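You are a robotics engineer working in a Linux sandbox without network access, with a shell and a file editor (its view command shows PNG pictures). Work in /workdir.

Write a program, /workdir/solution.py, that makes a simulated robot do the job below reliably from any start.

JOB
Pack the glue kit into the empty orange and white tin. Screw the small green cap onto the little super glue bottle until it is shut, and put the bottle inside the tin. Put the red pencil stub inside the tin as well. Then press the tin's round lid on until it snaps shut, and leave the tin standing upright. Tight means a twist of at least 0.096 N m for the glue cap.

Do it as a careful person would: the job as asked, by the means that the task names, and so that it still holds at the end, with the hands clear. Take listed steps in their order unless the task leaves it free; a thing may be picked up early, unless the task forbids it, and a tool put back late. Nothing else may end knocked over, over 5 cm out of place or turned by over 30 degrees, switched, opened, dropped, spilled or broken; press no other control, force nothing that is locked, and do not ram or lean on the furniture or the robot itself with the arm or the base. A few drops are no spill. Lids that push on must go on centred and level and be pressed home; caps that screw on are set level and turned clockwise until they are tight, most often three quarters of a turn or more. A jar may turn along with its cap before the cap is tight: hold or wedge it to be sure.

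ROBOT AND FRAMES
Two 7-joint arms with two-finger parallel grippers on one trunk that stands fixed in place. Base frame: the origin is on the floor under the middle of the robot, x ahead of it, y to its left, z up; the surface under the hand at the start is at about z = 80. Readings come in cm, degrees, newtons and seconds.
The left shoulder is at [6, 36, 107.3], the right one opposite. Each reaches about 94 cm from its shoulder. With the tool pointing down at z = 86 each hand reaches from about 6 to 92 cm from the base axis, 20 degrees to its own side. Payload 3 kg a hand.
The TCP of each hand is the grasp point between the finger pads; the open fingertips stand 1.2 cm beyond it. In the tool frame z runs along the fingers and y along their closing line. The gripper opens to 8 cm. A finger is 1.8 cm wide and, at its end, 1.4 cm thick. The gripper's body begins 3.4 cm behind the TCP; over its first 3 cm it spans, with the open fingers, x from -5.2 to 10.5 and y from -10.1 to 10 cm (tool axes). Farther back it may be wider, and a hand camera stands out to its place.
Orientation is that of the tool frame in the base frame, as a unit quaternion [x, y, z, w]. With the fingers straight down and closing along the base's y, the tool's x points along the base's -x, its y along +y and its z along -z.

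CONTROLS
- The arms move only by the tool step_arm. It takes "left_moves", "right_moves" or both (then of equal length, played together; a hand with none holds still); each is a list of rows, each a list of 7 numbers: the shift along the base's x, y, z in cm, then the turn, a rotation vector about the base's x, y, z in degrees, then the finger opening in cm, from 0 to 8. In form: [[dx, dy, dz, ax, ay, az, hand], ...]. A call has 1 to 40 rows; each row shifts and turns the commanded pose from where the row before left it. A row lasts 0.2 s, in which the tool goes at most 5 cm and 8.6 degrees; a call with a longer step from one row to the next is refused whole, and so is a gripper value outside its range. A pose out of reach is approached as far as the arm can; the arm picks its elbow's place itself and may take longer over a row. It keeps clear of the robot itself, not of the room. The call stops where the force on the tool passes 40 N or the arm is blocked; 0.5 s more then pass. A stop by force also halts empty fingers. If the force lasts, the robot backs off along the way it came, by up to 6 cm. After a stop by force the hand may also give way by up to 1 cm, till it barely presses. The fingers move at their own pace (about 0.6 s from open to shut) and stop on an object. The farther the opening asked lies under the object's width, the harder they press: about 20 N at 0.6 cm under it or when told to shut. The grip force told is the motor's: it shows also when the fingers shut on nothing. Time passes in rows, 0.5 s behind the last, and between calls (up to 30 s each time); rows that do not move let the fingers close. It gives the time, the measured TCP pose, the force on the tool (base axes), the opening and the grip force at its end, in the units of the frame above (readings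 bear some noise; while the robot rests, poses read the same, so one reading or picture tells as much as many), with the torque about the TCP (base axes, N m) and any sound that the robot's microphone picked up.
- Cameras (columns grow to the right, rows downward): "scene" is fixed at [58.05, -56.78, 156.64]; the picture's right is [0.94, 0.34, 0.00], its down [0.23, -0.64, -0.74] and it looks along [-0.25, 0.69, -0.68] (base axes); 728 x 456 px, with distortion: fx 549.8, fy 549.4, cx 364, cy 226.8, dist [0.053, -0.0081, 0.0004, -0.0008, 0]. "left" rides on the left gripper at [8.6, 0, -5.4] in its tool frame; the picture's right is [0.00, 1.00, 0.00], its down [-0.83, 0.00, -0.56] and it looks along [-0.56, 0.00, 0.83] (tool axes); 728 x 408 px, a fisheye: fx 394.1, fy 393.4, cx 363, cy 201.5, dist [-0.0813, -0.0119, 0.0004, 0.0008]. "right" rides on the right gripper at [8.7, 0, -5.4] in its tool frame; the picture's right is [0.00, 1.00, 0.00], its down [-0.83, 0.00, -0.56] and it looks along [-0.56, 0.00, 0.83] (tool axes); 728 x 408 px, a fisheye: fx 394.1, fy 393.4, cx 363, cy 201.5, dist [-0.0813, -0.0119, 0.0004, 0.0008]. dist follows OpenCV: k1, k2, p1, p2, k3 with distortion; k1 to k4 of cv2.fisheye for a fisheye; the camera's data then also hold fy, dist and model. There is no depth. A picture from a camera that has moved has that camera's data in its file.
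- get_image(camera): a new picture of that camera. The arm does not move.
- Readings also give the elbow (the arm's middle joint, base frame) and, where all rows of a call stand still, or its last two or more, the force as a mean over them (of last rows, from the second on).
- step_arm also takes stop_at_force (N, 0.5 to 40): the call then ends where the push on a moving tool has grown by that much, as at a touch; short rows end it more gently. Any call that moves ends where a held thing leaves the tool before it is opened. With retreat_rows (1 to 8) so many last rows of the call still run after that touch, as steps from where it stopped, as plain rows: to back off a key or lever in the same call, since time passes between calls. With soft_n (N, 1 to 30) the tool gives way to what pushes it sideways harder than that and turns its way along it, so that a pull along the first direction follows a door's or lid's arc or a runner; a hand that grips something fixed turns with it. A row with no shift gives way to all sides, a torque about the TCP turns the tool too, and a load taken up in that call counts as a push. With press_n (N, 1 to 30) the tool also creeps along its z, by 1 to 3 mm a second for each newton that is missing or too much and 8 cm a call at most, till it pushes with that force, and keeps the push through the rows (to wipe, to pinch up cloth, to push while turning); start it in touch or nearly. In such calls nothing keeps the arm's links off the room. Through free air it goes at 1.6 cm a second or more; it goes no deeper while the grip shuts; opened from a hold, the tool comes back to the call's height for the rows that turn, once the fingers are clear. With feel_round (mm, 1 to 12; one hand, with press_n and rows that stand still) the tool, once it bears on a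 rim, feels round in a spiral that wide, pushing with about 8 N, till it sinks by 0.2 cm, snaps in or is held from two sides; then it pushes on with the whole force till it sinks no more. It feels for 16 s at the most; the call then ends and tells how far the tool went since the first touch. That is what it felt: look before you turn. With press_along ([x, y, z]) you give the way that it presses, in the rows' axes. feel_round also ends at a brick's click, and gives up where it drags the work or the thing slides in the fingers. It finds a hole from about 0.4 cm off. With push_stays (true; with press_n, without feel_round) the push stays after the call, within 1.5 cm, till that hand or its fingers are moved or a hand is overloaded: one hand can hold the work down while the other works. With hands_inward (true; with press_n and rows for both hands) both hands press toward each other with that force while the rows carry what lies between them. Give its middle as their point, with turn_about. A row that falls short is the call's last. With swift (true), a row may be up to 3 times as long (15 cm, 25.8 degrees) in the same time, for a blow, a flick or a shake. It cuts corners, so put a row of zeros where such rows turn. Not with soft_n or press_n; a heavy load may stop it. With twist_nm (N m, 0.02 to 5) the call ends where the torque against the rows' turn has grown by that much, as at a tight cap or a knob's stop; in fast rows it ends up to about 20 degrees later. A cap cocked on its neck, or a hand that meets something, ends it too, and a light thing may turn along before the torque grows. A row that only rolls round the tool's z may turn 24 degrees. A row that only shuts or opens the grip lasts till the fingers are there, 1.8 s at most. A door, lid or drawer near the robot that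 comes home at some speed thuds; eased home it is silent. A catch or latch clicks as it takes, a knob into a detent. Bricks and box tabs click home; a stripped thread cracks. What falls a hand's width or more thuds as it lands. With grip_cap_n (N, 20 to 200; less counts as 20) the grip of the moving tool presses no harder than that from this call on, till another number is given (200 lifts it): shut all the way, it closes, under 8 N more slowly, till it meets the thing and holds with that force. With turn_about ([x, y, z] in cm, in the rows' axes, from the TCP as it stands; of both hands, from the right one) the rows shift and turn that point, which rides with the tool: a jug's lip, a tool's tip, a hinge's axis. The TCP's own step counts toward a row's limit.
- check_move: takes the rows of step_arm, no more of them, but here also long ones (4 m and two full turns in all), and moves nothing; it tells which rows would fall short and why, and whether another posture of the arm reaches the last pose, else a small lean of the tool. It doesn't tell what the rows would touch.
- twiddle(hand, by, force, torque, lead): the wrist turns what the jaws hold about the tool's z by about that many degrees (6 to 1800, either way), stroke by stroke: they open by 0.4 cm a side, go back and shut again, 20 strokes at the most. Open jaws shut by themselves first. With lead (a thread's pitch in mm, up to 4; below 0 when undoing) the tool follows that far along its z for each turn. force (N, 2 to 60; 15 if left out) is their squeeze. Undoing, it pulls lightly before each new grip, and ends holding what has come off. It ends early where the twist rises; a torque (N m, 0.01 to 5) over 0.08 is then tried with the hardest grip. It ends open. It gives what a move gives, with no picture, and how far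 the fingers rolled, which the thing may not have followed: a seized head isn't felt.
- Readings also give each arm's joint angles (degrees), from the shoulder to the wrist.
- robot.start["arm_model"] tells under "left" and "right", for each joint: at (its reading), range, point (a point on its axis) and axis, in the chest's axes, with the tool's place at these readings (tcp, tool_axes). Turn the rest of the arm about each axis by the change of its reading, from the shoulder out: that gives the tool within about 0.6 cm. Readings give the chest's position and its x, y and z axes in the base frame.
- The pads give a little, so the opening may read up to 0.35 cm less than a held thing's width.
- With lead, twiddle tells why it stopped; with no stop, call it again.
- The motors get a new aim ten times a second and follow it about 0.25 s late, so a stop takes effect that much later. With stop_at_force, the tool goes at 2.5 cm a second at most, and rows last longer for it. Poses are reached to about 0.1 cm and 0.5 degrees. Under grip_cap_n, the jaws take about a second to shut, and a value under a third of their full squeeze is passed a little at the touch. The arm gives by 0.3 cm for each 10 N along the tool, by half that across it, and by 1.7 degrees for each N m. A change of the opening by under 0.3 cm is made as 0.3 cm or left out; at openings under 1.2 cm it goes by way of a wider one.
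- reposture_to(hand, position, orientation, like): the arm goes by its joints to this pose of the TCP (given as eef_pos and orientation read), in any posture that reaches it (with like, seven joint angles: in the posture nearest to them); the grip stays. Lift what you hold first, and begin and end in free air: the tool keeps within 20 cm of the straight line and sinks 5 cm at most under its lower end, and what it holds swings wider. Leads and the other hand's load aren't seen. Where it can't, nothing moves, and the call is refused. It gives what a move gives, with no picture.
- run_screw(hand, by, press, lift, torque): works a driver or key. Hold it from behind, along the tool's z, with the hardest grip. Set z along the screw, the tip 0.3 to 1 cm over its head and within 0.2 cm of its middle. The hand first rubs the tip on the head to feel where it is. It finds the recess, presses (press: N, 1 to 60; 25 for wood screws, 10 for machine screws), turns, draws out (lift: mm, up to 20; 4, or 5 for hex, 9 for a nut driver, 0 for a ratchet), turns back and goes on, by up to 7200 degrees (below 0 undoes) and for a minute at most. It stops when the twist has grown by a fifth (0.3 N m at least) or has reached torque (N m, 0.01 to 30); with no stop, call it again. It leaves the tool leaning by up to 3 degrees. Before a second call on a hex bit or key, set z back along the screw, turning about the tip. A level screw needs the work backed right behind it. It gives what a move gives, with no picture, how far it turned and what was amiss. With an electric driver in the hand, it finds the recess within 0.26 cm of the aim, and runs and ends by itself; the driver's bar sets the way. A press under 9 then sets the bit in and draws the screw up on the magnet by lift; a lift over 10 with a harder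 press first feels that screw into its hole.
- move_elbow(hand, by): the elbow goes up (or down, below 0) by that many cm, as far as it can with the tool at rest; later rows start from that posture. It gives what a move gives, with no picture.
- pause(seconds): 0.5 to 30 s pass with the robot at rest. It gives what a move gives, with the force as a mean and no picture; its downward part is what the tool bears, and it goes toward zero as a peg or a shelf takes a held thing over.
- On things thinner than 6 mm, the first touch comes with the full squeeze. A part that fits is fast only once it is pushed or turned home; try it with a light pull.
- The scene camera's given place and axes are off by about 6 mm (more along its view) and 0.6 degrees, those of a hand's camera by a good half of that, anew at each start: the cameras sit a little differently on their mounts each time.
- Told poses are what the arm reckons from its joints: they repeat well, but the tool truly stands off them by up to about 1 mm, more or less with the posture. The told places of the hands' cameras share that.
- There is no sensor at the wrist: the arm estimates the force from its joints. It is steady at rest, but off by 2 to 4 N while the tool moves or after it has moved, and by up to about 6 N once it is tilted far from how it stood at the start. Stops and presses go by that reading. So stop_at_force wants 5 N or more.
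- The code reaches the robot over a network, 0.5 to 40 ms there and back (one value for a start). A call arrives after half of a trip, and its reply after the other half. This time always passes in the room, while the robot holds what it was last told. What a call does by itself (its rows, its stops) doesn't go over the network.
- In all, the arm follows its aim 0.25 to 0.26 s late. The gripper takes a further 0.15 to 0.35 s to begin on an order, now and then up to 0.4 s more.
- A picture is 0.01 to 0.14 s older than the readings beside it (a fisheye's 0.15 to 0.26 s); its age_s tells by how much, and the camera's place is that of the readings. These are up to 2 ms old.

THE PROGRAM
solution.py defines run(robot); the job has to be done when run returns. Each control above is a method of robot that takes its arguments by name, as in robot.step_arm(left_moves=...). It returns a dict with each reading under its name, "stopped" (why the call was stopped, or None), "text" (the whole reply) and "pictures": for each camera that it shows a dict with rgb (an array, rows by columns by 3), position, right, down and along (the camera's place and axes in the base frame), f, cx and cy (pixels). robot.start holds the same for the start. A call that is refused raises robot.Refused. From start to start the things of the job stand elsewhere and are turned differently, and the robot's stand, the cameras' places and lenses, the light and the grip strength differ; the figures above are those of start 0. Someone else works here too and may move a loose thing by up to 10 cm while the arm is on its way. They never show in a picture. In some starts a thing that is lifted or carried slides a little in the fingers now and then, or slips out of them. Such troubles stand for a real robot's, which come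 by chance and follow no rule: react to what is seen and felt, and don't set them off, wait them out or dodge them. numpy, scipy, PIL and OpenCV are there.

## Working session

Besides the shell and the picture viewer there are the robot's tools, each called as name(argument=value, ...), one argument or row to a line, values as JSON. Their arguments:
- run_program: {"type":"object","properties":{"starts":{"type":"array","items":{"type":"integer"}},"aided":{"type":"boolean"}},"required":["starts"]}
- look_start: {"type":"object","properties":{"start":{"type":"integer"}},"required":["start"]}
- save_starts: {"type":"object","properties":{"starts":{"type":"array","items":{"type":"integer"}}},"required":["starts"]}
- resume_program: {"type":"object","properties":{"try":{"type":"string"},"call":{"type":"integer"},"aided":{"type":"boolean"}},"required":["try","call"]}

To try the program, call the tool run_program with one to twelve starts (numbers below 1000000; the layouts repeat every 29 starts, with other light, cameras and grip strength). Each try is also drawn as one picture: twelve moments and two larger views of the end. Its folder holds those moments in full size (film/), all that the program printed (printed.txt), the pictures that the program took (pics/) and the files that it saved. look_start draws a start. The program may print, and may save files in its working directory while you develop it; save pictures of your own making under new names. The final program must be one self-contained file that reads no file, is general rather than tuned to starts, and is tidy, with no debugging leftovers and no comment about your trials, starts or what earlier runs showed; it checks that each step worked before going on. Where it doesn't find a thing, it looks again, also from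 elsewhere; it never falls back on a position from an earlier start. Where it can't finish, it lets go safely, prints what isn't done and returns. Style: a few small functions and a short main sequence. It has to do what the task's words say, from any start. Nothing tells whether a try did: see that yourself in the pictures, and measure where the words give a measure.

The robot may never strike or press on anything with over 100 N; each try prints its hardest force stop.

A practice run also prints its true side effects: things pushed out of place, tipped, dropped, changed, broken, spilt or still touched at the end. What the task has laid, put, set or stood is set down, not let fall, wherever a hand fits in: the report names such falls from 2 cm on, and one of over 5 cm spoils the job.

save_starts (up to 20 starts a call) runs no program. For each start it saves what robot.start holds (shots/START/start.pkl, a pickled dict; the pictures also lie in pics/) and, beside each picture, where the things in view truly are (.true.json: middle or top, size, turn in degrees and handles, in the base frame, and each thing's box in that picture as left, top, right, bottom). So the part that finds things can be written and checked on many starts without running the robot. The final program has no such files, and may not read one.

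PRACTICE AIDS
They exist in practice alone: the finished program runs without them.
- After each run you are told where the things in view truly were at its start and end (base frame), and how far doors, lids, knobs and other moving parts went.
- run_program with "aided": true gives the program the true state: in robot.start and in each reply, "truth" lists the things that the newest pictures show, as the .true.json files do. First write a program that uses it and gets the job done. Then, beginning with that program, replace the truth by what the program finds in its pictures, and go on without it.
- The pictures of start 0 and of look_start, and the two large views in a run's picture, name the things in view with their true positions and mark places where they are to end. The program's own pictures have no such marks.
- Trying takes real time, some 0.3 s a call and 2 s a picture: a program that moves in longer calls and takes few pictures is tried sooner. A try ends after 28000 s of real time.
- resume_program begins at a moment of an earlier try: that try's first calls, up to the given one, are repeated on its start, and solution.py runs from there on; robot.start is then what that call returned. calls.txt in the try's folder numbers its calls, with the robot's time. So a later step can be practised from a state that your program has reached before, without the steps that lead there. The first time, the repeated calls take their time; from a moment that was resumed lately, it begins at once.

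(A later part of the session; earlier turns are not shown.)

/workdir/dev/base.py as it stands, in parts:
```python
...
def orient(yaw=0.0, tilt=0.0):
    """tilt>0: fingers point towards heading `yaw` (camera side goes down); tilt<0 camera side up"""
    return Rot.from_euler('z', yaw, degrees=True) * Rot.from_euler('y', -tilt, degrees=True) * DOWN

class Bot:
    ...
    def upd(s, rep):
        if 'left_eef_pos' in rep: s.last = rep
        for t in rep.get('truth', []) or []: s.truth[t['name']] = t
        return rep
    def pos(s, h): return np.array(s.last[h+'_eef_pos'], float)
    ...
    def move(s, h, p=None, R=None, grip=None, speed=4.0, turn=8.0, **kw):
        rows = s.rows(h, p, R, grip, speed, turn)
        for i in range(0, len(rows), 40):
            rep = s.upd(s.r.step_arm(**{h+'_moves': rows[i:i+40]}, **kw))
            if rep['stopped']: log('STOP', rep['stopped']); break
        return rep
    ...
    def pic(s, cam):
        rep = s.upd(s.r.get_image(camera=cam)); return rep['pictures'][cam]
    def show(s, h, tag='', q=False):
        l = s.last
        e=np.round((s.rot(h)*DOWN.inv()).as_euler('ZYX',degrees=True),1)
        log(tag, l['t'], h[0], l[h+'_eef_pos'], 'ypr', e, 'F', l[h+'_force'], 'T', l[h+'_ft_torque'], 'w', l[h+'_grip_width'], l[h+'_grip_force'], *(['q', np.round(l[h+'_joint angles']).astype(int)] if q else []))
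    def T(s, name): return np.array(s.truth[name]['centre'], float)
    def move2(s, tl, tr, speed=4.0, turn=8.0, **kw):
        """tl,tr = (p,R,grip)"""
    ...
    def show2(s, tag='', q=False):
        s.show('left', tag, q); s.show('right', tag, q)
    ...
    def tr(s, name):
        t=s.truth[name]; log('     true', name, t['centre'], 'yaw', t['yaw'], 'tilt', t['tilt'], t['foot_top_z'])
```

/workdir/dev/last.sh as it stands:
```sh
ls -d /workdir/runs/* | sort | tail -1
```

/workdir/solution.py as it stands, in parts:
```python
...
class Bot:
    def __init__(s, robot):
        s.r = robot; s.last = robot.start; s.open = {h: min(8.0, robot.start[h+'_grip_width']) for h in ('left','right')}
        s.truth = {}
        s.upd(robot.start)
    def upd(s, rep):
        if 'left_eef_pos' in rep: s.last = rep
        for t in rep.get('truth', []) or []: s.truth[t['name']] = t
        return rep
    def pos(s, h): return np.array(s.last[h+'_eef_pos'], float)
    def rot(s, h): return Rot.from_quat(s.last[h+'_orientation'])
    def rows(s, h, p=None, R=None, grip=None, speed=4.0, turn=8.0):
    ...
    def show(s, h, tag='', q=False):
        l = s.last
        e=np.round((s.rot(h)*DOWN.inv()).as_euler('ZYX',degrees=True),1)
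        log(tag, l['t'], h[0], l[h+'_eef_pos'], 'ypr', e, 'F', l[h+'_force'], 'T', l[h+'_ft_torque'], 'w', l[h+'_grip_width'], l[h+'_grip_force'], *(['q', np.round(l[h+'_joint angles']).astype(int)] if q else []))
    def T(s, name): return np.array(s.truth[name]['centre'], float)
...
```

View /tmp/m.png

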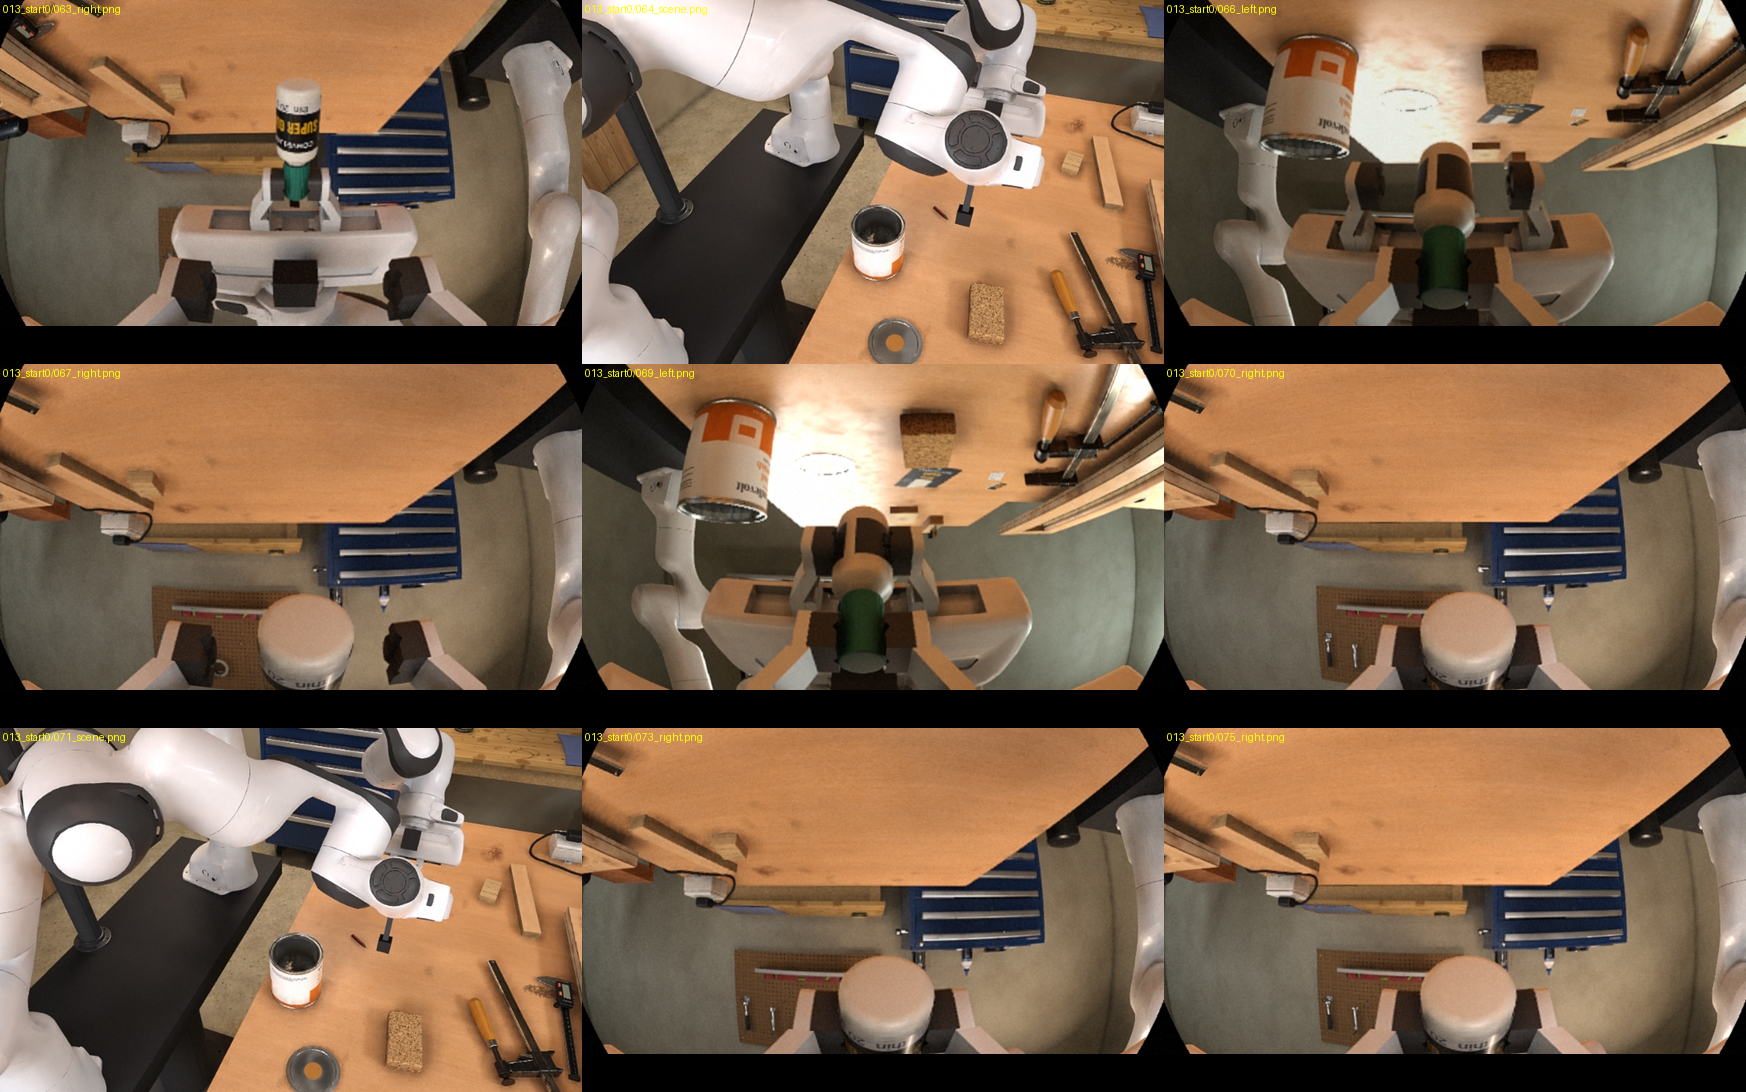

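```bash
cd /workdir; cat > dev/e10.py <<'E'
def run(robot):
    b = Bot(robot); Z=np.array([0,0,1.0]); F=np.array([1,1,0.0])
    # right hand hangs, left camera looks at it horizontally
    P=np.array([50,-10,100.0])
    R=orient(-90,56)   # camera looks horizontally along -y
    cam=P+np.array([0,24,7.0]); tcp=cam-R.apply([8.6,0,-5.4])
    b.move2((tcp,R,8),(P,orient(0),8)); b.show2('',True); b.pic('left')
    b.move('right',P,orient(90),2.2); b.pic('left')
    b.move2(([40,45,112],orient(),8),(P,orient(0),0))
    lid=b.T('lid')
    b.move('right',lid*F+Z*90); b.pic('right'); lid=b.T('lid'); b.move('right',lid*F+Z*82.2); b.move('right',lid*F+Z*81.0,speed=0.1,stop_at_force=5); b.show('right','touch')
    b.move('right',b.pos('right')-Z*0.25); b.show('right','push')
    b.upd(robot.step_arm(right_moves=[[0,-0.6,0,0,0,0,0]]*10)); b.show('right','drag'); b.pic('right'); b.tr('lid')
    b.upd(robot.step_arm(right_moves=[[0.6,0,0,0,0,0,0]]*10,press_n=6)); b.show('right','drag'); b.pic('right'); b.tr('lid')
    b.move('right',b.pos('right')+Z*10);b.pic('right'); b.tr('lid')
E
cat dev/base.py dev/e10.py > solution.py
```

```text
(no output)
```

run_program(
  starts=[0],
  aided=true,
)

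```text
start 0: the program ran to its end; ended at 21 s after 16 calls; force stops 0; side effects: none; picture: runs/014_start0/film.png
truly, at the start (base frame, cm): super glue bottle middle [59.0, 43.9, 83.9], turned 48.0 degrees; wood varnish tin middle [38.9, -1.5, 85.8], turned 120.0 degrees; pencil stub middle [48.5, 16.2, 80.4], turned -35.0 degrees; glue cap middle [52.0, 30.0, 81.4], turned -90.0 degrees; sanding block middle [62.5, -7.0, 81.5], turned -82.0 degrees; lid middle [48.0, -18.0, 80.2], turned -90.0 degrees
truly, at the end (base frame, cm): super glue bottle middle [59.0, 43.9, 83.9], turned 48.0 degrees; wood varnish tin middle [38.9, -1.5, 85.8], turned 120.0 degrees; pencil stub middle [48.5, 16.2, 80.4], turned -35.0 degrees; lid middle [52.2, -23.4, 80.2], turned -88.0 degrees; torn glue card middle [65.6, -24.7, 80.0], turned -15.0 degrees; sanding block middle [62.5, -7.0, 81.5], turned -82.0 degrees; card shim middle [78.5, -22.5, 80.0], turned -78.0 degrees; card shim middle [81.0, -28.5, 80.0], turned -110.0 degrees; bar clamp pad middle [80.6, -8.6, 81.3], slid to 0.0 (shut -0.3, open 2.8); maple test piece middle [64.0, -53.5, 80.9], turned -86.0 degrees; glue cap middle [52.0, 30.0, 81.4], turned -90.0 degrees; bar clamp screw handle middle [76.4, 2.1, 81.3], turned to 0.0 degrees (shut -432.0, open 4032.0); bar clamp clutch lever middle [83.1, -2.9, 81.3], turned to -0.0 degrees (shut 0.0, open 14.0); bar clamp jaw middle [84.6, -4.1, 81.3], slid to 12.25 (shut 3.0, open 32.5); bar clamp middle [81.9, -0.8, 81.3], turned -68.0 degrees; 10 mm straight bit middle [74.0, -59.6, 83.1], turned -90.0 degrees
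truly, parts that move: bar clamp screw handle turns from -432 (shut) to 4032 (open) degrees: 0 at the start, 0 to 0 on the way, 0 at the end; bar clamp pad slides from -3 (shut) to 28 (open) mm: 0 at the start, 0 to 0 on the way, 0 at the end; bar clamp clutch lever turns from 0 (shut) to 14 (open) degrees: -0 at the start, -0 to -0 on the way, -0 at the end; bar clamp jaw slides from 30 (shut) to 325 (open) mm: 122.5 at the start, 122.5 to 122.5 on the way, 122.5 at the end
```

```bash
cd /workdir; R=$(sh dev/last.sh); grep -v '^STOP' $R/log.txt | cut -c1-250; cat > dev/cam.py <<'E'
import numpy as np, json, cv2
def load(f):
    c=json.load(open(f[:-4]+'.json')); c={k:(np.array(v) if isinstance(v,list) else v) for k,v in c.items()}
    c['rgb']=cv2.imread(f)[:,:,::-1].copy(); return c
def project(pic,P):
    d=np.asarray(P,float)-pic['position']; x,y,z=d@pic['right'],d@pic['down'],d@pic['along']; k=pic['dist']
    if pic['model']=='fisheye':
        r=np.hypot(x,y)+1e-9; t=np.arctan2(r,z); s=t*(1+k[0]*t**2+k[1]*t**4+k[2]*t**6+k[3]*t**8)/r; u,v=x*s,y*s
    else:
        x,y=x/z,y/z; r2=x*x+y*y; s=1+k[0]*r2+k[1]*r2**2+k[4]*r2**3
        u=x*s+2*k[2]*x*y+k[3]*(r2+2*x*x); v=y*s+k[2]*(r2+2*y*y)+2*k[3]*x*y
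    return np.stack([pic['f']*u+pic['cx'],pic['fy']*v+pic['cy']],-1)
E
python3 - <<E
import sys,glob; sys.path.insert(0,'dev')
from cam import *
fs=sorted(glob.glob('$R/pics/*_left.png'))[1:3]; out=[]
for f in fs:
    p=load(f); s=30
    X,Zz=np.meshgrid(np.arange(-13*s,13*s)/s,np.arange(18*s,-3*s,-1)/s)
    uv=project(p,np.stack([50-X,-10+0*X,100+Zz],-1)).astype(np.float32)
    im=cv2.remap(p['rgb'],uv[...,0],uv[...,1],cv2.INTER_CUBIC); im=(255*(im/255)**0.7).astype(np.uint8)
    for x in range(-12,13,2): cv2.line(im,((x+13)*s,0),((x+13)*s,21*s),(0,255,255),1); cv2.putText(im,str(x),((x+13)*s,12),0,0.4,(255,255,0))
    for z in range(-2,18,2): cv2.line(im,(0,(18-z)*s),(26*s,(18-z)*s),(0,255,255),1); cv2.putText(im,str(z),(0,(18-z)*s),0,0.4,(255,255,0))
    out.append(im)
cv2.imwrite('/tmp/m.png',np.hstack(out)[:,:,::-1])
E
```

```text
 3.40 l [49.91, 4.68, 111.11] ypr [-90.9, -56.3, 0.7] F [0.6, 1.5, -0.2] T [-0.3, -0.17, -0.48] w 8.01 0.00 q [58, -12, -32, 135, 65, 48, -108]
 3.40 r [50.06, -9.99, 100.05] ypr [0.0, 0.0, 0.0] F [-0.1, -0.3, 1.1] T [-0.16, 0.02, 0.05] w 8.01 0.00 q [29, -1, 1, 131, 0, 50, 31]
touch 14.00 r [48.03, -18.01, 81.56] ypr [-0.3, -0.1, 0.0] F [1.1, -1.1, 1.2] T [-0.14, 0.26, 0.06] w 0.00 14.90
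push 14.70 r [48.04, -18.01, 81.55] ypr [-0.3, -0.1, 0.0] F [-0.1, -1.6, 5.8] T [-0.16, 0.28, 0.06] w 0.00 15.70
drag 17.20 r [48.06, -23.9, 81.56] ypr [-0.3, -0.2, 0.1] F [0.5, 3.1, 7.5] T [-0.07, 0.2, 0.04] w 0.00 15.40
     true lid [48.1, -23.4, 80.2] yaw -89.00 tilt 0 [80.0, 80.3]
drag 19.70 r [53.97, -23.99, 81.58] ypr [-0.3, 0.0, 0.0] F [-3.2, -1.8, 6.7] T [0.04, -0.05, 0.13] w 0.00 15.80
     true lid [52.2, -23.4, 80.2] yaw -88.00 tilt 0 [80.0, 80.3]
     true lid [52.2, -23.4, 80.2] yaw -88.00 tilt 0 [80.0, 80.3]
```

View /tmp/m.png

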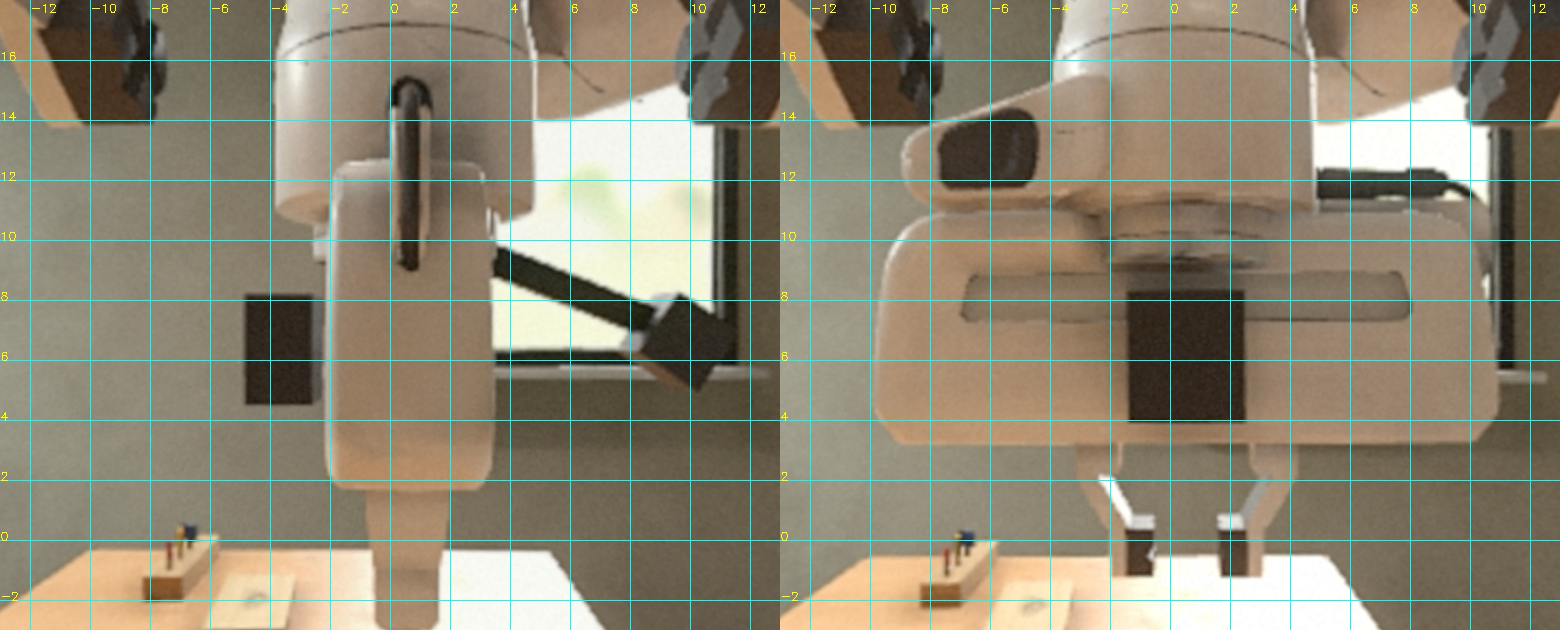

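```bash
mkdir -p /workdir/src; cd /workdir; cat > src/a_head.py <<'E'
"""Packs the glue kit: caps the glue, stows it and the pencil in the tin, and shuts the tin.

Units are cm, degrees, newtons. A hand's pose is (place, yaw, tilt): at yaw 0 its camera looks
along +x, and a positive tilt swings the fingers that way.
"""
import cv2
import numpy as np
from scipy.optimize import least_squares
from scipy.spatial.transform import Rotation

TABLE = 80.0
FINGER = 1.2            # the fingertips stand this far beyond the TCP
TRAVEL = 97.0           # an empty hand at this height clears everything on the bench
TIN_TOP, TIN_R = TABLE + 11.7, 5.3
LID_H, LID_R = 0.35, 5.25
CAP_H, CAP_R = 2.8, 0.8
CAP_SHUT = 5.35         # height of the shut cap's lower edge over the bottle's foot
BOTTLE_R = 1.3
TIGHT = 0.15            # N m that the cap must bear; the job asks for 0.096
HANDS = ("left", "right")
SIDE = {"left": 1, "right": -1}
OTHER = {"left": "right", "right": "left"}
UP = np.array([0.0, 0.0, 1.0])


class Trouble(Exception):
    """A step did not work out and has to be begun again."""


def at(xy, z):
    return np.array([xy[0], xy[1], z], float)


def heading(yaw):
    return np.array([np.cos(np.radians(yaw)), np.sin(np.radians(yaw))])


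def bearing(v):
    return float(np.degrees(np.arctan2(v[1], v[0])))


def near_turn(angle, to):
    """The angle, plus whole turns, that lies nearest to `to`."""
    return to + (angle - to + 180) % 360 - 180


def dist(a, b):
    return float(np.hypot(a[0] - b[0], a[1] - b[1]))


def attitude(yaw, tilt=0.0, roll=0.0):
    return Rotation.from_euler("ZYZ", [yaw, 180 - tilt, roll], degrees=True)


E
cat > src/b_arms.py <<'E'
# ---------------------------------------------------------------- the arms

class Arms:
    """The robot's controls, in terms of poses to go to."""

    def __init__(self, robot):
        self.robot = robot
        self.state = robot.start
        self.opening = {hand: 8.0 for hand in HANDS}
        self.shoulder = {hand: np.array(robot.start["arm_model"][hand]["point"][0][:2]) for hand in HANDS}
        self.sounds = ""

    def call(self, control, **args):
        try:
            reply = getattr(self.robot, control)(**args)
        except self.robot.Refused as why:
            raise Trouble(f"the robot refused {control}: {why}")
        self.state = {**self.state, **reply}
        self.sounds += " ".join(line for line in reply["text"].splitlines() if line.startswith("heard"))
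        return reply

    def place(self, hand):
        return np.array(self.state[hand + "_eef_pos"])

    def rotation(self, hand):
        return Rotation.from_quat(self.state[hand + "_orientation"])

    def width(self, hand):
        return self.state[hand + "_grip_width"]

    def outward(self, hand, xy):
        return bearing(np.subtract(xy[:2], self.shoulder[hand]))

    def angles(self, hand):
        """The hand's yaw, counted on through whole turns as its last joint does, and its tilt."""
        _, side, along = self.rotation(hand).as_matrix().T
        yaw = bearing(side) - 90
        tilt = np.degrees(np.arctan2(along[:2] @ heading(yaw), -along[2]))
        by_joint = self.outward(hand, self.place(hand)) + SIDE[hand] * self.state[hand + "_joint angles"][6]
        return near_turn(yaw, by_joint), float(tilt)

    def wrist_yaw(self, hand, xy, yaw):
        """That yaw within the wrist's range at this place, or None."""
        middle = self.outward(hand, xy) - SIDE[hand] * 45
        yaw = near_turn(yaw, middle)
        return yaw if abs(yaw - middle) <= 145 else None

    def reaches(self, hand, xy, margin=0.0):
        return 29 + margin < dist(xy, self.shoulder[hand]) < 77 - margin

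    def rows(self, hand, place, yaw, tilt, count):
        yaw0, tilt0 = self.angles(hand)
        shift, last, rows = (place - self.place(hand)) / count, self.rotation(hand), []
        for share in np.arange(1, count + 1) / count:
            now = attitude(yaw0 + share * (yaw - yaw0), tilt0 + share * (tilt - tilt0))
            rows.append([*shift, *(now * last.inv()).as_rotvec(degrees=True), self.opening[hand]])
            last = now
        return rows

    def play(self, rows, **options):
        """Runs rows for one or both hands; tells whether a stop ended them."""
        for first in range(0, len(next(iter(rows.values()))), 40):
            moves = {hand + "_moves": np.round(part[first:first + 40], 4).tolist() for hand, part in rows.items()}
            if self.call("step_arm", **moves, **options)["stopped"]:
                return True
        return False

    def move_all(self, goals, speed=4.5, **options):
        """Takes each hand in a straight line to its (place, yaw, tilt); None keeps a value."""
        count, full = 1, {}
        for hand, goal in goals.items():
            now = (self.place(hand), *self.angles(hand))
            full[hand] = place, yaw, tilt = [old if new is None else new for old, new in zip(now, goal)]
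            way, turn = np.linalg.norm(place - now[0]), np.hypot(yaw - now[1], tilt - now[2])
            count = max(count, int(np.ceil(way / speed)), int(np.ceil(turn / 7.8)))
        stopped = self.play({hand: self.rows(hand, *goal, count) for hand, goal in full.items()}, **options)
        if not options and (stopped or any(np.linalg.norm(self.place(h) - g[0]) > 1.5 for h, g in full.items())):
            raise Trouble(f"a move ended early: {self.state['stopped']}")
        return stopped

    def move(self, hand, place=None, yaw=None, tilt=None, speed=4.5, **options):
        return self.move_all({hand: (place, yaw, tilt)}, speed, **options)

    def settle(self, hand, place, yaw, within=0.04):
        """Takes out what is left of a move's error, with the hand upright."""
        for _ in range(4):
            if np.linalg.norm(self.place(hand) - place) < within:
                return
            self.move(hand, place, yaw, 0.0, speed=1.0)

    def rise(self, hand, z, speed=4.5):
        if self.place(hand)[2] < z - 0.3:
            self.move(hand, at(self.place(hand), z), speed=speed)

    def travel(self, hand, place, yaw, tilt=0.0, over=TRAVEL):
        """Up, across at a safe height, and down."""
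        self.rise(hand, over)
        self.move(hand, at(place, max(place[2], over)), yaw, tilt)
        if place[2] < over:
            self.move(hand, place, yaw, tilt)

    def touch(self, hand, lowest):
        """Sinks till the hand or its load meets something; tells whether it did."""
        return self.move(hand, at(self.place(hand), lowest), speed=0.15, stop_at_force=5)

    def grip(self, hand, opening):
        self.opening[hand] = opening
        self.play({hand: [[0, 0, 0, 0, 0, 0, opening]]})
        return self.width(hand)

    def holds(self, hand, width):
        return abs(self.width(hand) - width) < 0.3 and self.state[hand + "_grip_force"] > 5

    def roll(self, hand, angle, rate=20.0, **options):
        """Turns the hand about its own axis, clockwise as seen from the wrist."""
        count = int(np.ceil(abs(angle) / rate))
        turn = self.rotation(hand).apply(UP) * angle / count
        return self.play({hand: [[0, 0, 0, *turn, self.opening[hand]]] * count}, **options)

    def park(self, hand):
        spot = np.array([40.0, SIDE[hand] * 48, 114.0])
        if np.linalg.norm(self.place(hand) - spot) > 1:
            self.rise(hand, TRAVEL + 5)
            self.move(hand, spot, 0.0, 0.0)


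E
cat > dev/p1.py <<'E'
import pickle, os
_log=open('log.txt','w')
def log(*a):
    _log.write(' '.join(str(np.round(x,2).tolist()) if isinstance(x,np.ndarray) else (f'{x:.2f}' if isinstance(x,float) else str(x)) for x in a)+'\n'); _log.flush()
N={'cap':'glue cap','bottle':'super glue bottle','tin':'wood varnish tin','lid':'lid','pencil':'pencil stub'}
TR={}; SH=[]
def shoot(a,cam,tag):
    rep=a.call('get_image',camera=cam); tr={t['name']:t for t in rep.get('truth',[])}; TR.update(tr)
    p=dict(rep['pictures'][cam]); p['tag']=tag; p['truth']={k:TR.get(v) for k,v in N.items()}; p['seen']=[k for k,v in N.items() if v in tr]; p['cam']=cam
    if cam!='scene': p['tcp']=a.place(cam); p['quat']=a.state[cam+'_orientation']; p['width']=a.width(cam)
    SH.append(p); return p
def T(n): return np.array(TR[N[n]]['centre'])
def tr(a,n,tag=''):
    t=TR[N[n]]; log(a.state['t'],tag,n,t['centre'],'yaw',t['yaw'],'tilt',t['tilt'],t['foot_top_z'])
def look(a,h,n,z,yaw,over=TRAVEL):
    for i in range(4):
        p=T(n)
        if dist(a.place(h),p)>3: a.travel(h,at(p,z),yaw,over=over)
        else: a.move(h,at(p,z),yaw,0.0)
        shoot(a,h,n)
        if dist(T(n),p)<0.3: return T(n)
        log(a.state['t'],'MOVED',n,p,T(n),'tcp',a.place(h))
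def yaw_away(a,h,p,q):
    y=bearing(q-p)
    r=a.wrist_yaw(h,p,y)
    if r is None: r=a.wrist_yaw(h,p,y+36) or a.wrist_yaw(h,p,y-36)
    return r
def move_tin(a,to):
    t=T('tin'); h='left' if dist(t,a.shoulder['left'])<dist(t,a.shoulder['right']) else 'right'; a.park(OTHER[h])
    a.opening[h]=4; t=look(a,h,'tin',99,0.0); off=np.array([0,SIDE[h]*5.0,0])
    a.move(h,at(t+off,95)); a.move(h,at(t+off,91.4),speed=1.5); a.grip(h,0); a.move(h,at(t+off,92.1),speed=0.5)
    a.move(h,at(to+off[:2],92.1),speed=1.2); a.move(h,at(to+off[:2],91.4),speed=0.3); a.grip(h,4); a.rise(h,99); shoot(a,h,'tin'); tr(a,'tin','tin moved')
def make_room(a):
    t=T('tin')[:2]; block=np.array(TR['sanding block']['centre'])
    def ok(p):
        return dist(p,T('bottle'))>17.5 and dist(p,T('pencil'))>16.5 and dist(p,T('lid'))>20 and dist(p,T('cap'))>12 and dist(p,block)>12.5 and 37<p[0]<66 and all(a.reaches(h,p+[0,SIDE[h]*8]) for h in HANDS)
    C=sorted([t+np.array([dx,dy]) for dx in range(-20,21) for dy in range(-20,21)],key=lambda p:dist(p,t))
    for p in C:
        if ok(p) and all(dist(t+s*(p-t),T(n))>7.5 for s in np.linspace(0,1,10) for n in ('bottle','cap')):
            if dist(p,t)>0: move_tin(a,p)
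            return
def job(a):
    for c in ('scene','left','right'): pass
    a.move_all({h:(np.array([50,SIDE[h]*22,117.0]),0.0,-22.0) for h in HANDS})
    for c in ('scene','left','right'): shoot(a,c,'survey')
    make_room(a)
    h='left'; o='right'; a.park(o); a.opening[h]=4
    near=min(('bottle','tin'),key=lambda n:dist(T(n),T('cap'))-(5 if n=='tin' else 0))
    yaw=yaw_away(a,h,T('cap'),T(near)) if dist(T(near),T('cap'))<17 else 0.0
    for dy in (0,-90,-180): look(a,h,'cap',97,a.outward(h,T('cap'))+45+dy)
    look(a,h,'cap',92,yaw); p=look(a,h,'cap',86,yaw)
    a.move(h,at(p,82.8),speed=1); a.settle(h,at(p,82.8),yaw); log('cap grip',a.grip(h,0),a.state[h+'_grip_force']); shoot(a,h,'cap held')
    a.rise(h,98); shoot(a,h,'cap held'); tr(a,'cap',f'lifted {a.place(h)} w {a.width(h)}')
    y0=a.outward(h,T('bottle'))
    look(a,h,'bottle',92.5,y0,over=98); tr(a,'cap',f'carried {a.place(h)} w {a.width(h)}')
    p=look(a,h,'bottle',91.6,y0+90,over=98); tr(a,'cap',f'turned {a.place(h)} w {a.width(h)}')
    if not a.holds(h,1.6): raise Trouble('cap lost')
    a.settle(h,at(p,91.6),y0+90); a.move(h,at(p,89.0),speed=0.8); a.settle(h,at(p,89.0),y0+90)
    a.touch(h,87.8); log('touch',a.place(h)); shoot(a,h,'cap on'); tr(a,'cap')
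    a.roll(h,270,10,press_n=6); log('stroke',a.place(h)); shoot(a,h,'cap on'); tr(a,'cap'); tr(a,'bottle'); q=a.place(h)
    a.grip(h,3.5); a.roll(h,-270); a.move(h,q,speed=0.5); a.grip(h,0); a.roll(h,180,10,press_n=6); log('stroke',a.place(h)); shoot(a,h,'cap on'); tr(a,'cap'); tr(a,'bottle')
    a.rise(h,101,speed=3); shoot(a,h,'bottle held'); tr(a,'bottle',f'lifted {a.place(h)} w {a.width(h)}')
    S=np.array([np.clip(p[0],45,58),np.clip(p[1],-5,18),102.0]); zA=attitude(-90,45).apply(UP); zB=attitude(90,45).apply(UP); a.opening[o]=7
    a.move_all({h:(S,-90.0,45.0),o:(S+zA*5.8-zB*10,90.0,45.0)}); shoot(a,h,'V'); shoot(a,o,'V'); tr(a,'bottle',f'V {a.place(h)} w {a.width(h)}')
    if not a.holds(h,1.6): raise Trouble('bottle lost')
    a.move(o,S+zA*5.8,speed=2); log('body grip',a.grip(o,0)); 
    for i in range(5):
        r0=a.rotation(h); st=a.roll(h,40,2,twist_nm=TIGHT); ang=np.degrees((a.rotation(h)*r0.inv()).magnitude()); log('twist',st,ang)
        if st and ang<8 and i>0: break
    shoot(a,h,'tight'); log('rel',(TR[N['cap']]['yaw']-TR[N['bottle']]['yaw'])%360,a.sounds)
    a.grip(o,7); a.move(o,S+zA*5.8-zB*12); a.move(h,S,-45.0,0.0); a.park(o); shoot(a,h,'bottle held'); tr(a,'bottle',f'after {a.place(h)} w {a.width(h)}')
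    t=look(a,h,'tin',102,-45.0,over=102); tr(a,'bottle',f'over tin {a.place(h)} w {a.width(h)}')
    if not a.holds(h,1.6): raise Trouble('bottle lost')
    spot=t[:2]+heading(-45)*1.0
    a.move(h,at(spot,89.5),speed=2); log('down',a.touch(h,87.9),a.place(h)); a.grip(h,2.2); a.rise(h,100); shoot(a,h,'tin'); tr(a,'bottle','in tin')
    a.move(h,at(t[:2]+heading(-45)*4,104),tilt=-25.0); shoot(a,h,'inside'); a.move(h,tilt=0.0)
    p=T('pencil'); h='left' if p[1]>0 else 'right'; a.park(OTHER[h]); a.opening[h]=3
    yaw=min([y for y in (a.wrist_yaw(h,p,TR[N['pencil']]['yaw']+k) for k in (0,180)) if y is not None],key=abs)
    look(a,h,'pencil',93,yaw); p=look(a,h,'pencil',85,yaw); a.move(h,at(p,81.4),speed=0.8); log('pencil grip',a.grip(h,0))
    a.rise(h,98); shoot(a,h,'pencil held'); tr(a,'pencil',f'lifted {a.place(h)} w {a.width(h)}')
    yaw=45.0; t=look(a,h,'tin',98,yaw); tr(a,'pencil',f'over tin {a.place(h)} w {a.width(h)}')
    if not a.holds(h,0.7): raise Trouble('pencil lost')
    a.move(h,at(t[:2]-heading(-45)*0.9,90.2),speed=2); a.grip(h,1.6); a.rise(h,100); a.move(h,at(t[:2]+heading(yaw)*4,104),tilt=-25.0); shoot(a,h,'inside'); tr(a,'pencil','in tin'); tr(a,'bottle'); a.move(h,tilt=0.0)
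    a.park('left'); a.opening['right']=8; p=look(a,'right','lid',94,0.0)
    for y in (90.0,180.0): p=look(a,'right','lid',94,y)
    a.opening['left']=8; u=np.array([0,1.0,0]); 
    def pair(p,z,d,**kw): return a.move_all({h:(at(p,z)+SIDE[h]*u*d,0.0,0.0) for h in HANDS},**kw)
    a.move('right',at(p,100)-u*14,0.0); pair(p,100,14); pair(p,84,11.6)
    for h in HANDS: shoot(a,h,'lid between')
    if dist(T('lid'),p)>0.3: log('lid moved'); p=T('lid'); pair(p,84,11.6)
    pair(p,81.9,11.6,speed=1)
    for h in HANDS: a.touch(h,80.6); log('table',a.place(h))
    a.play({h:[[0,0,0.04,0,0,0,8]] for h in HANDS})
    a.play({h:[[0,0,0,0,0,0,8]]*10 for h in HANDS},press_n=12,hands_inward=True)
    def st(tag):
        log(tag,'w',a.width('left'),a.width('right'),'gap',dist(a.place('left'),a.place('right')),a.state['left_force'],a.state['right_force'],'mid',(a.place('left')+a.place('right'))/2)
        for h in HANDS: shoot(a,h,'lid held')
        tr(a,'lid')
    def carry(d,sp):
        n=int(np.ceil(np.linalg.norm(d)/sp)); a.play({h:[[*(d/n),0,0,0,8]]*n for h in HANDS})
    mid=lambda:(a.place('left')+a.place('right'))/2
    carry(at(mid(),95.5)-mid(),1.5); st('lid up')
    carry(at(T('tin'),95.5)-mid(),1.5); st('lid over')
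    carry(at(T('tin'),94.2)-mid(),1.0); st('lid near')
    if T('lid')[2]<90: raise Trouble('lid lost')
    carry(at(T('tin')-T('lid')+mid(),93.1)-mid(),0.25); p=mid()
    a.play({h:[[0,SIDE[h]*0.4,0,0,0,0,8]]*5 for h in HANDS}); pair(p,100,14); h='right' if p[1]<0 else 'left'; a.park(OTHER[h])
    a.opening[h]=0; p=look(a,h,'tin',100,0.0); tr(a,'lid','laid'); tr(a,'tin'); a.move(h,at(p,94),speed=2); a.touch(h,92.5); log('lid top',a.place(h))
    a.play({h:[[0,0,0,0,0,0,0]]*12},press_n=28); log('pressed',a.place(h),a.sounds); a.rise(h,100); shoot(a,h,'shut'); tr(a,'lid'); a.park(h)
def run(robot):
    a=Arms(robot); TR.update({t['name']:t for t in robot.start['truth']})
    try: job(a)
    except Trouble as e:
        log(a.state['t'],'TROUBLE',e,a.sounds,a.place('left'),a.width('left'),a.place('right'),a.width('right'))
        for h in HANDS: shoot(a,h,'trouble')
        a.call('pause',seconds=3)
        for h in HANDS: a.rise(h,105)
        a.move_all({h:(np.array([50,SIDE[h]*22,117.0]),0.0,-22.0) for h in HANDS})
        for c in ('scene','left','right'): shoot(a,c,'survey')
        for n in N: tr(a,n,'end')
    finally:
        for p in SH: p['png']=cv2.imencode('.png',p.pop('rgb'))[1]
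        pickle.dump(SH,open('shots.pkl','wb'))
E
cat src/a_head.py src/b_arms.py dev/p1.py > solution.py; python3 -c "
import solution as s, numpy as np
print(s.attitude(0).as_quat(), s.attitude(90,45).apply([0,0,1]), s.attitude(90,45).apply([1,0,0]))"
```

```text
[0.000000e+00 1.000000e+00 0.000000e+00 6.123234e-17] [ 1.11022302e-16  7.07106781e-01 -7.07106781e-01] [-1.24900090e-16 -7.07106781e-01 -7.07106781e-01]
```

run_program(
  starts=[0,1,2],
  aided=true,
)

```text
start 0: the program ran to its end; ended at 97 s after 82 calls; force stops 0; side effects: super glue/cap is still touched; picture: runs/015_start0/film.png
truly, at the start (base frame, cm): super glue bottle middle [59.0, 43.9, 83.9], turned 48.0 degrees; wood varnish tin middle [38.9, -1.5, 85.8], turned 120.0 degrees; pencil stub middle [48.5, 16.2, 80.4], turned -35.0 degrees; glue cap middle [52.0, 30.0, 81.4], turned -90.0 degrees; sanding block middle [62.5, -7.0, 81.5], turned -82.0 degrees; lid middle [48.0, -18.0, 80.2], turned -90.0 degrees
truly, at the end (base frame, cm): super glue bottle middle [48.4, 21.9, 113.2], turned 27.0 degrees; wood varnish tin middle [37.8, -0.5, 85.8], turned 121.0 degrees; pencil stub middle [48.5, 16.2, 80.4], turned -35.0 degrees; glue cap middle [49.5, 22.0, 115.8], turned -63.0 degrees; lid middle [48.0, -18.0, 80.2], turned -90.0 degrees; torn glue card middle [65.6, -24.7, 80.0], turned -15.0 degrees; sanding block middle [62.5, -7.0, 81.5], turned -82.0 degrees
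truly, parts that move: bar clamp screw handle turns from -432 (shut) to 4032 (open) degrees: 0 at the start, 0 to 0 on the way, 0 at the end; bar clamp pad slides from -3 (shut) to 28 (open) mm: 0 at the start, 0 to 0 on the way, 0 at the end; caliper slider slides from 0 (shut) to 150 (open) mm: 0 at the start, 0 to 0 on the way, 0 at the end; caliper power button slides from 0 (shut) to 1 (open) mm: -0 at the start, -0 to -0 on the way, -0 at the end; caliper zero button slides from 0 (shut) to 1 (open) mm: -0 at the start, -0 to -0 on the way, -0 at the end; bar clamp clutch lever turns from 0 (shut) to 14 (open) degrees: -0 at the start, -0 to -0 on the way, -0 at the end; bar clamp jaw slides from 30 (shut) to 325 (open) mm: 122.5 at the start, 122.5 to 122.5 on the way, 122.5 at the end

start 1: the program crashed; ended at 140 s after 106 calls; force stops 0; side effects: none; picture: runs/015_start1/film.png
truly, at the start (base frame, cm): super glue bottle middle [40.5, 17.0, 83.9], turned 144.0 degrees; wood varnish tin middle [56.8, 13.0, 85.8], turned 94.0 degrees; pencil stub middle [32.0, -6.7, 80.4], turned 90.0 degrees; sanding block middle [62.5, -12.0, 81.5], turned -82.0 degrees; glue cap middle [52.0, 25.0, 81.4], turned -90.0 degrees; bar clamp screw handle middle [76.4, -2.9, 81.3], turned to 0.0 degrees (shut -432.0, open 4032.0); lid middle [48.0, -23.0, 80.2], turned -90.0 degrees; bar clamp pad middle [80.6, -13.6, 81.3], slid to 0.0 (shut -0.3, open 2.8); torn glue card middle [65.6, -29.7, 80.0], turned -15.0 degrees; bar clamp clutch lever middle [83.1, -7.9, 81.3], turned to -0.0 degrees (shut 0.0, open 14.0); bar clamp jaw middle [84.6, -9.1, 81.3], slid to 12.25 (shut 3.0, open 32.5); card shim middle [78.5, -27.5, 80.0], turned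 -78.0 degrees; bar clamp middle [81.9, -5.8, 81.3], turned -69.0 degrees
truly, at the end (base frame, cm): super glue bottle middle [58.9, 12.2, 84.3], turned -68.0 degrees; wood varnish tin middle [57.8, 13.0, 85.8], turned 95.0 degrees; pencil stub middle [57.1, 13.7, 80.8], turned 45.0 degrees; glue cap middle [58.9, 12.2, 87.2], turned 14.0 degrees; bar clamp screw handle middle [76.4, -2.9, 81.3], turned to 0.0 degrees (shut -432.0, open 4032.0); sanding block middle [62.5, -12.0, 81.5], turned -82.0 degrees; pine spacer block middle [76.5, 40.0, 80.9], turned -10.0 degrees; caliper slider middle [91.3, 10.1, 80.8], slid to 0.0 (shut 0.0, open 15.0); bar clamp clutch lever middle [83.1, -7.9, 81.3], turned to -0.0 degrees (shut 0.0, open 14.0); digital caliper middle [90.4, 3.1, 80.4], turned -89.0 degrees; bar clamp jaw middle [84.6, -9.1, 81.3], slid to 12.25 (shut 3.0, open 32.5); bar clamp pad middle [80.6, -13.6, 81.3], slid to 0.0 (shut -0.3, open 2.8); clamping batten middle [84.5, 40.0, 80.9], turned -84.0 degrees
truly, parts that move: bar clamp screw handle turns from -432 (shut) to 4032 (open) degrees: 0 at the start, 0 to 0 on the way, 0 at the end; bar clamp pad slides from -3 (shut) to 28 (open) mm: 0 at the start, 0 to 0 on the way, 0 at the end; bar clamp clutch lever turns from 0 (shut) to 14 (open) degrees: -0 at the start, -0 to -0 on the way, -0 at the end; bar clamp jaw slides from 30 (shut) to 325 (open) mm: 122.5 at the start, 122.5 to 122.5 on the way, 122.5 at the end; caliper slider slides from 0 (shut) to 150 (open) mm: 0 at the start, 0 to 0 on the way, 0 at the end
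Traceback (most recent call last):
  File "solution.py", line 292, in run
    try: job(a)
         ~~~^^^
  File "solution.py", line 263, in job
    a.move(h,at(t[:2]-heading(-45)*0.9,90.2),speed=2); a.grip(h,1.6); a.rise(h,100); a.move(h,at(t[:2]+heading(yaw)*4,104),tilt=-25.0); shoot(a,h,'inside'); tr(a,'pencil','in tin'); tr(a,'bottle'); a.move(h,tilt=0.0)
                                                                                     ~~~~~~^^^^^^^^^^^^^^^^^^^^^^^^^^^^^^^^^^^^^^^^^^^
  File "solution.py", line 136, in move
    return self.move_all({hand: (place, yaw, tilt)}, speed, **options)
           ~~~~~~~~~~~~~^^^^^^^^^^^^^^^^^^^^^^^^^^^^^^^^^^^^^^^^^^^^^^
  File "solution.py", line 132, in move_all
    raise Trouble(f"a move ended early: {self.state['stopped']}")
<run_path>.Trouble: a move ended early: None

During handling of the above exception, another exception occurred:

Traceback (most recent call last):
  File "solution.py", line 297, in run
    for h in HANDS: a.rise(h,105)
                    ~~~~~~^^^^^^^
  File "solution.py", line 147, in rise
    self.move(hand, at(self.place(hand), z), speed=speed)
    ~~~~~~~~~^^^^^^^^^^^^^^^^^^^^^^^^^^^^^^^^^^^^^^^^^^^^
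  File "solution.py", line 136, in move
    return self.move_all({hand: (place, yaw, tilt)}, speed, **options)
           ~~~~~~~~~~~~~^^^^^^^^^^^^^^^^^^^^^^^^^^^^^^^^^^^^^^^^^^^^^^
  File "solution.py", line 132, in move_all
    raise Trouble(f"a move ended early: {self.state['stopped']}")
<run_path>.Trouble: a move ended early: None

start 2: the program crashed; ended at 82 s after 72 calls; force stops 0; side effects: super glue/cap is still touched; picture: runs/015_start2/film.png
truly, at the start (base frame, cm): super glue bottle middle [69.6, 33.4, 83.9], turned -116.0 degrees; wood varnish tin middle [54.0, 8.1, 85.8], turned 0.0 degrees; pencil stub middle [43.4, -1.0, 80.4], turned 167.0 degrees; sanding block middle [67.5, -17.0, 81.5], turned -82.0 degrees; lid middle [53.0, -28.0, 80.2], turned -90.0 degrees; glue cap middle [57.0, 20.0, 81.4], turned -90.0 degrees; bar clamp screw handle middle [81.4, -7.9, 81.3], turned to 0.0 degrees (shut -432.0, open 4032.0); bar clamp pad middle [85.6, -18.6, 81.3], slid to 0.0 (shut -0.3, open 2.8); torn glue card middle [70.6, -34.7, 80.0], turned -15.0 degrees
truly, at the end (base frame, cm): super glue bottle middle [58.0, 14.8, 98.9], turned 141.0 degrees; wood varnish tin middle [58.1, 7.0, 85.8], turned 0.0 degrees; pencil stub middle [43.4, -1.0, 80.4], turned 167.0 degrees; glue cap middle [58.0, 16.9, 100.9], turned -21.0 degrees; sanding block middle [67.5, -17.0, 81.5], turned -82.0 degrees; pine spacer block middle [81.5, 35.0, 80.9], turned -10.0 degrees; bar clamp screw handle middle [81.4, -7.9, 81.3], turned to 0.0 degrees (shut -432.0, open 4032.0); clamping batten middle [89.5, 35.0, 80.9], turned -84.0 degrees; lid middle [53.0, -28.0, 80.2], turned -90.0 degrees; bar clamp clutch lever middle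 [88.1, -12.9, 81.3], turned to -0.0 degrees (shut 0.0, open 14.0); caliper power button middle [95.5, 7.0, 81.6], slid to -0.0 (shut 0.0, open 0.1); bar clamp pad middle [85.6, -18.6, 81.3], slid to 0.0 (shut -0.3, open 2.8); caliper zero button middle [95.5, 4.7, 81.6], slid to -0.0 (shut 0.0, open 0.1); bar clamp jaw middle [89.6, -14.1, 81.3], slid to 12.25 (shut 3.0, open 32.5)
truly, parts that move: bar clamp screw handle turns from -432 (shut) to 4032 (open) degrees: 0 at the start, 0 to 0 on the way, 0 at the end; bar clamp pad slides from -3 (shut) to 28 (open) mm: 0 at the start, 0 to 0 on the way, 0 at the end; bar clamp clutch lever turns from 0 (shut) to 14 (open) degrees: -0 at the start, -0 to -0 on the way, -0 at the end; caliper slider slides from 0 (shut) to 150 (open) mm: 0 at the start, 0 to 0 on the way, 0 at the end; bar clamp jaw slides from 30 (shut) to 325 (open) mm: 122.5 at the start, 122.5 to 122.5 on the way, 122.5 at the end; caliper power button slides from 0 (shut) to 1 (open) mm: -0 at the start, -0 to -0 on the way, -0 at the end; caliper zero button slides from 0 (shut) to 1 (open) mm: -0 at the start, -0 to -0 on the way, -0 at the end
); tr(a,'bottle',f'after {a.place(h)} w {a.width(h)}')
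                                           ~~~~~~^^^^^^^^^^^^^^^
  File "solution.py", line 136, in move
    return self.move_all({hand: (place, yaw, tilt)}, speed, **options)
           ~~~~~~~~~~~~~^^^^^^^^^^^^^^^^^^^^^^^^^^^^^^^^^^^^^^^^^^^^^^
  File "solution.py", line 130, in move_all
    stopped = self.play({hand: self.rows(hand, *goal, count) for hand, goal in full.items()}, **options)
  File "solution.py", line 118, in play
    if self.call("step_arm", **moves, **options)["stopped"]:
       ~~~~~~~~~^^^^^^^^^^^^^^^^^^^^^^^^^^^^^^^^
  File "solution.py", line 71, in call
    raise Trouble(f"the robot refused {control}: {why}")
<run_path>.Trouble: the robot refused step_arm: row 1 steps farther than a row can; nothing moved

During handling of the above exception, another exception occurred:

Traceback (most recent call last):
  File "solution.py", line 69, in call
    reply = getattr(self.robot, control)(**args)
Refused: row 1 steps farther than a row can; nothing moved

During handling of the above exception, another exception occurred:

Traceback (most recent call last):
  File "solution.py", line 297, in run
    for h in HANDS: a.rise(h,105)
                    ~~~~~~^^^^^^^
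  File "solution.py", line 147, in rise
    self.move(hand, at(self.place(hand), z), speed=speed)
    ~~~~~~~~~^^^^^^^^^^^^^^^^^^^^^^^^^^^^^^^^^^^^^^^^^^^^
  File "solution.py", line 136, in move
    return self.move_all({hand: (place, yaw, tilt)}, speed, **options)
           ~~~~~~~~~~~~~^^^^^^^^^^^^^^^^^^^^^^^^^^^^^^^^^^^^^^^^^^^^^^
  File "solution.py", line 130, in move_all
    stopped = self.play({hand: self.rows(hand, *goal, count) for hand, goal in full.items()}, **options)
  File "solution.py", line 118, in play
    if self.call("step_arm", **moves, **options)["stopped"]:
       ~~~~~~~~~^^^^^^^^^^^^^^^^^^^^^^^^^^^^^^^^
  File "solution.py", line 71, in call
    raise Trouble(f"the robot refused {control}: {why}")
<run_path>.Trouble: the robot refused step_arm: row 1 steps farther than a row can; nothing moved
```

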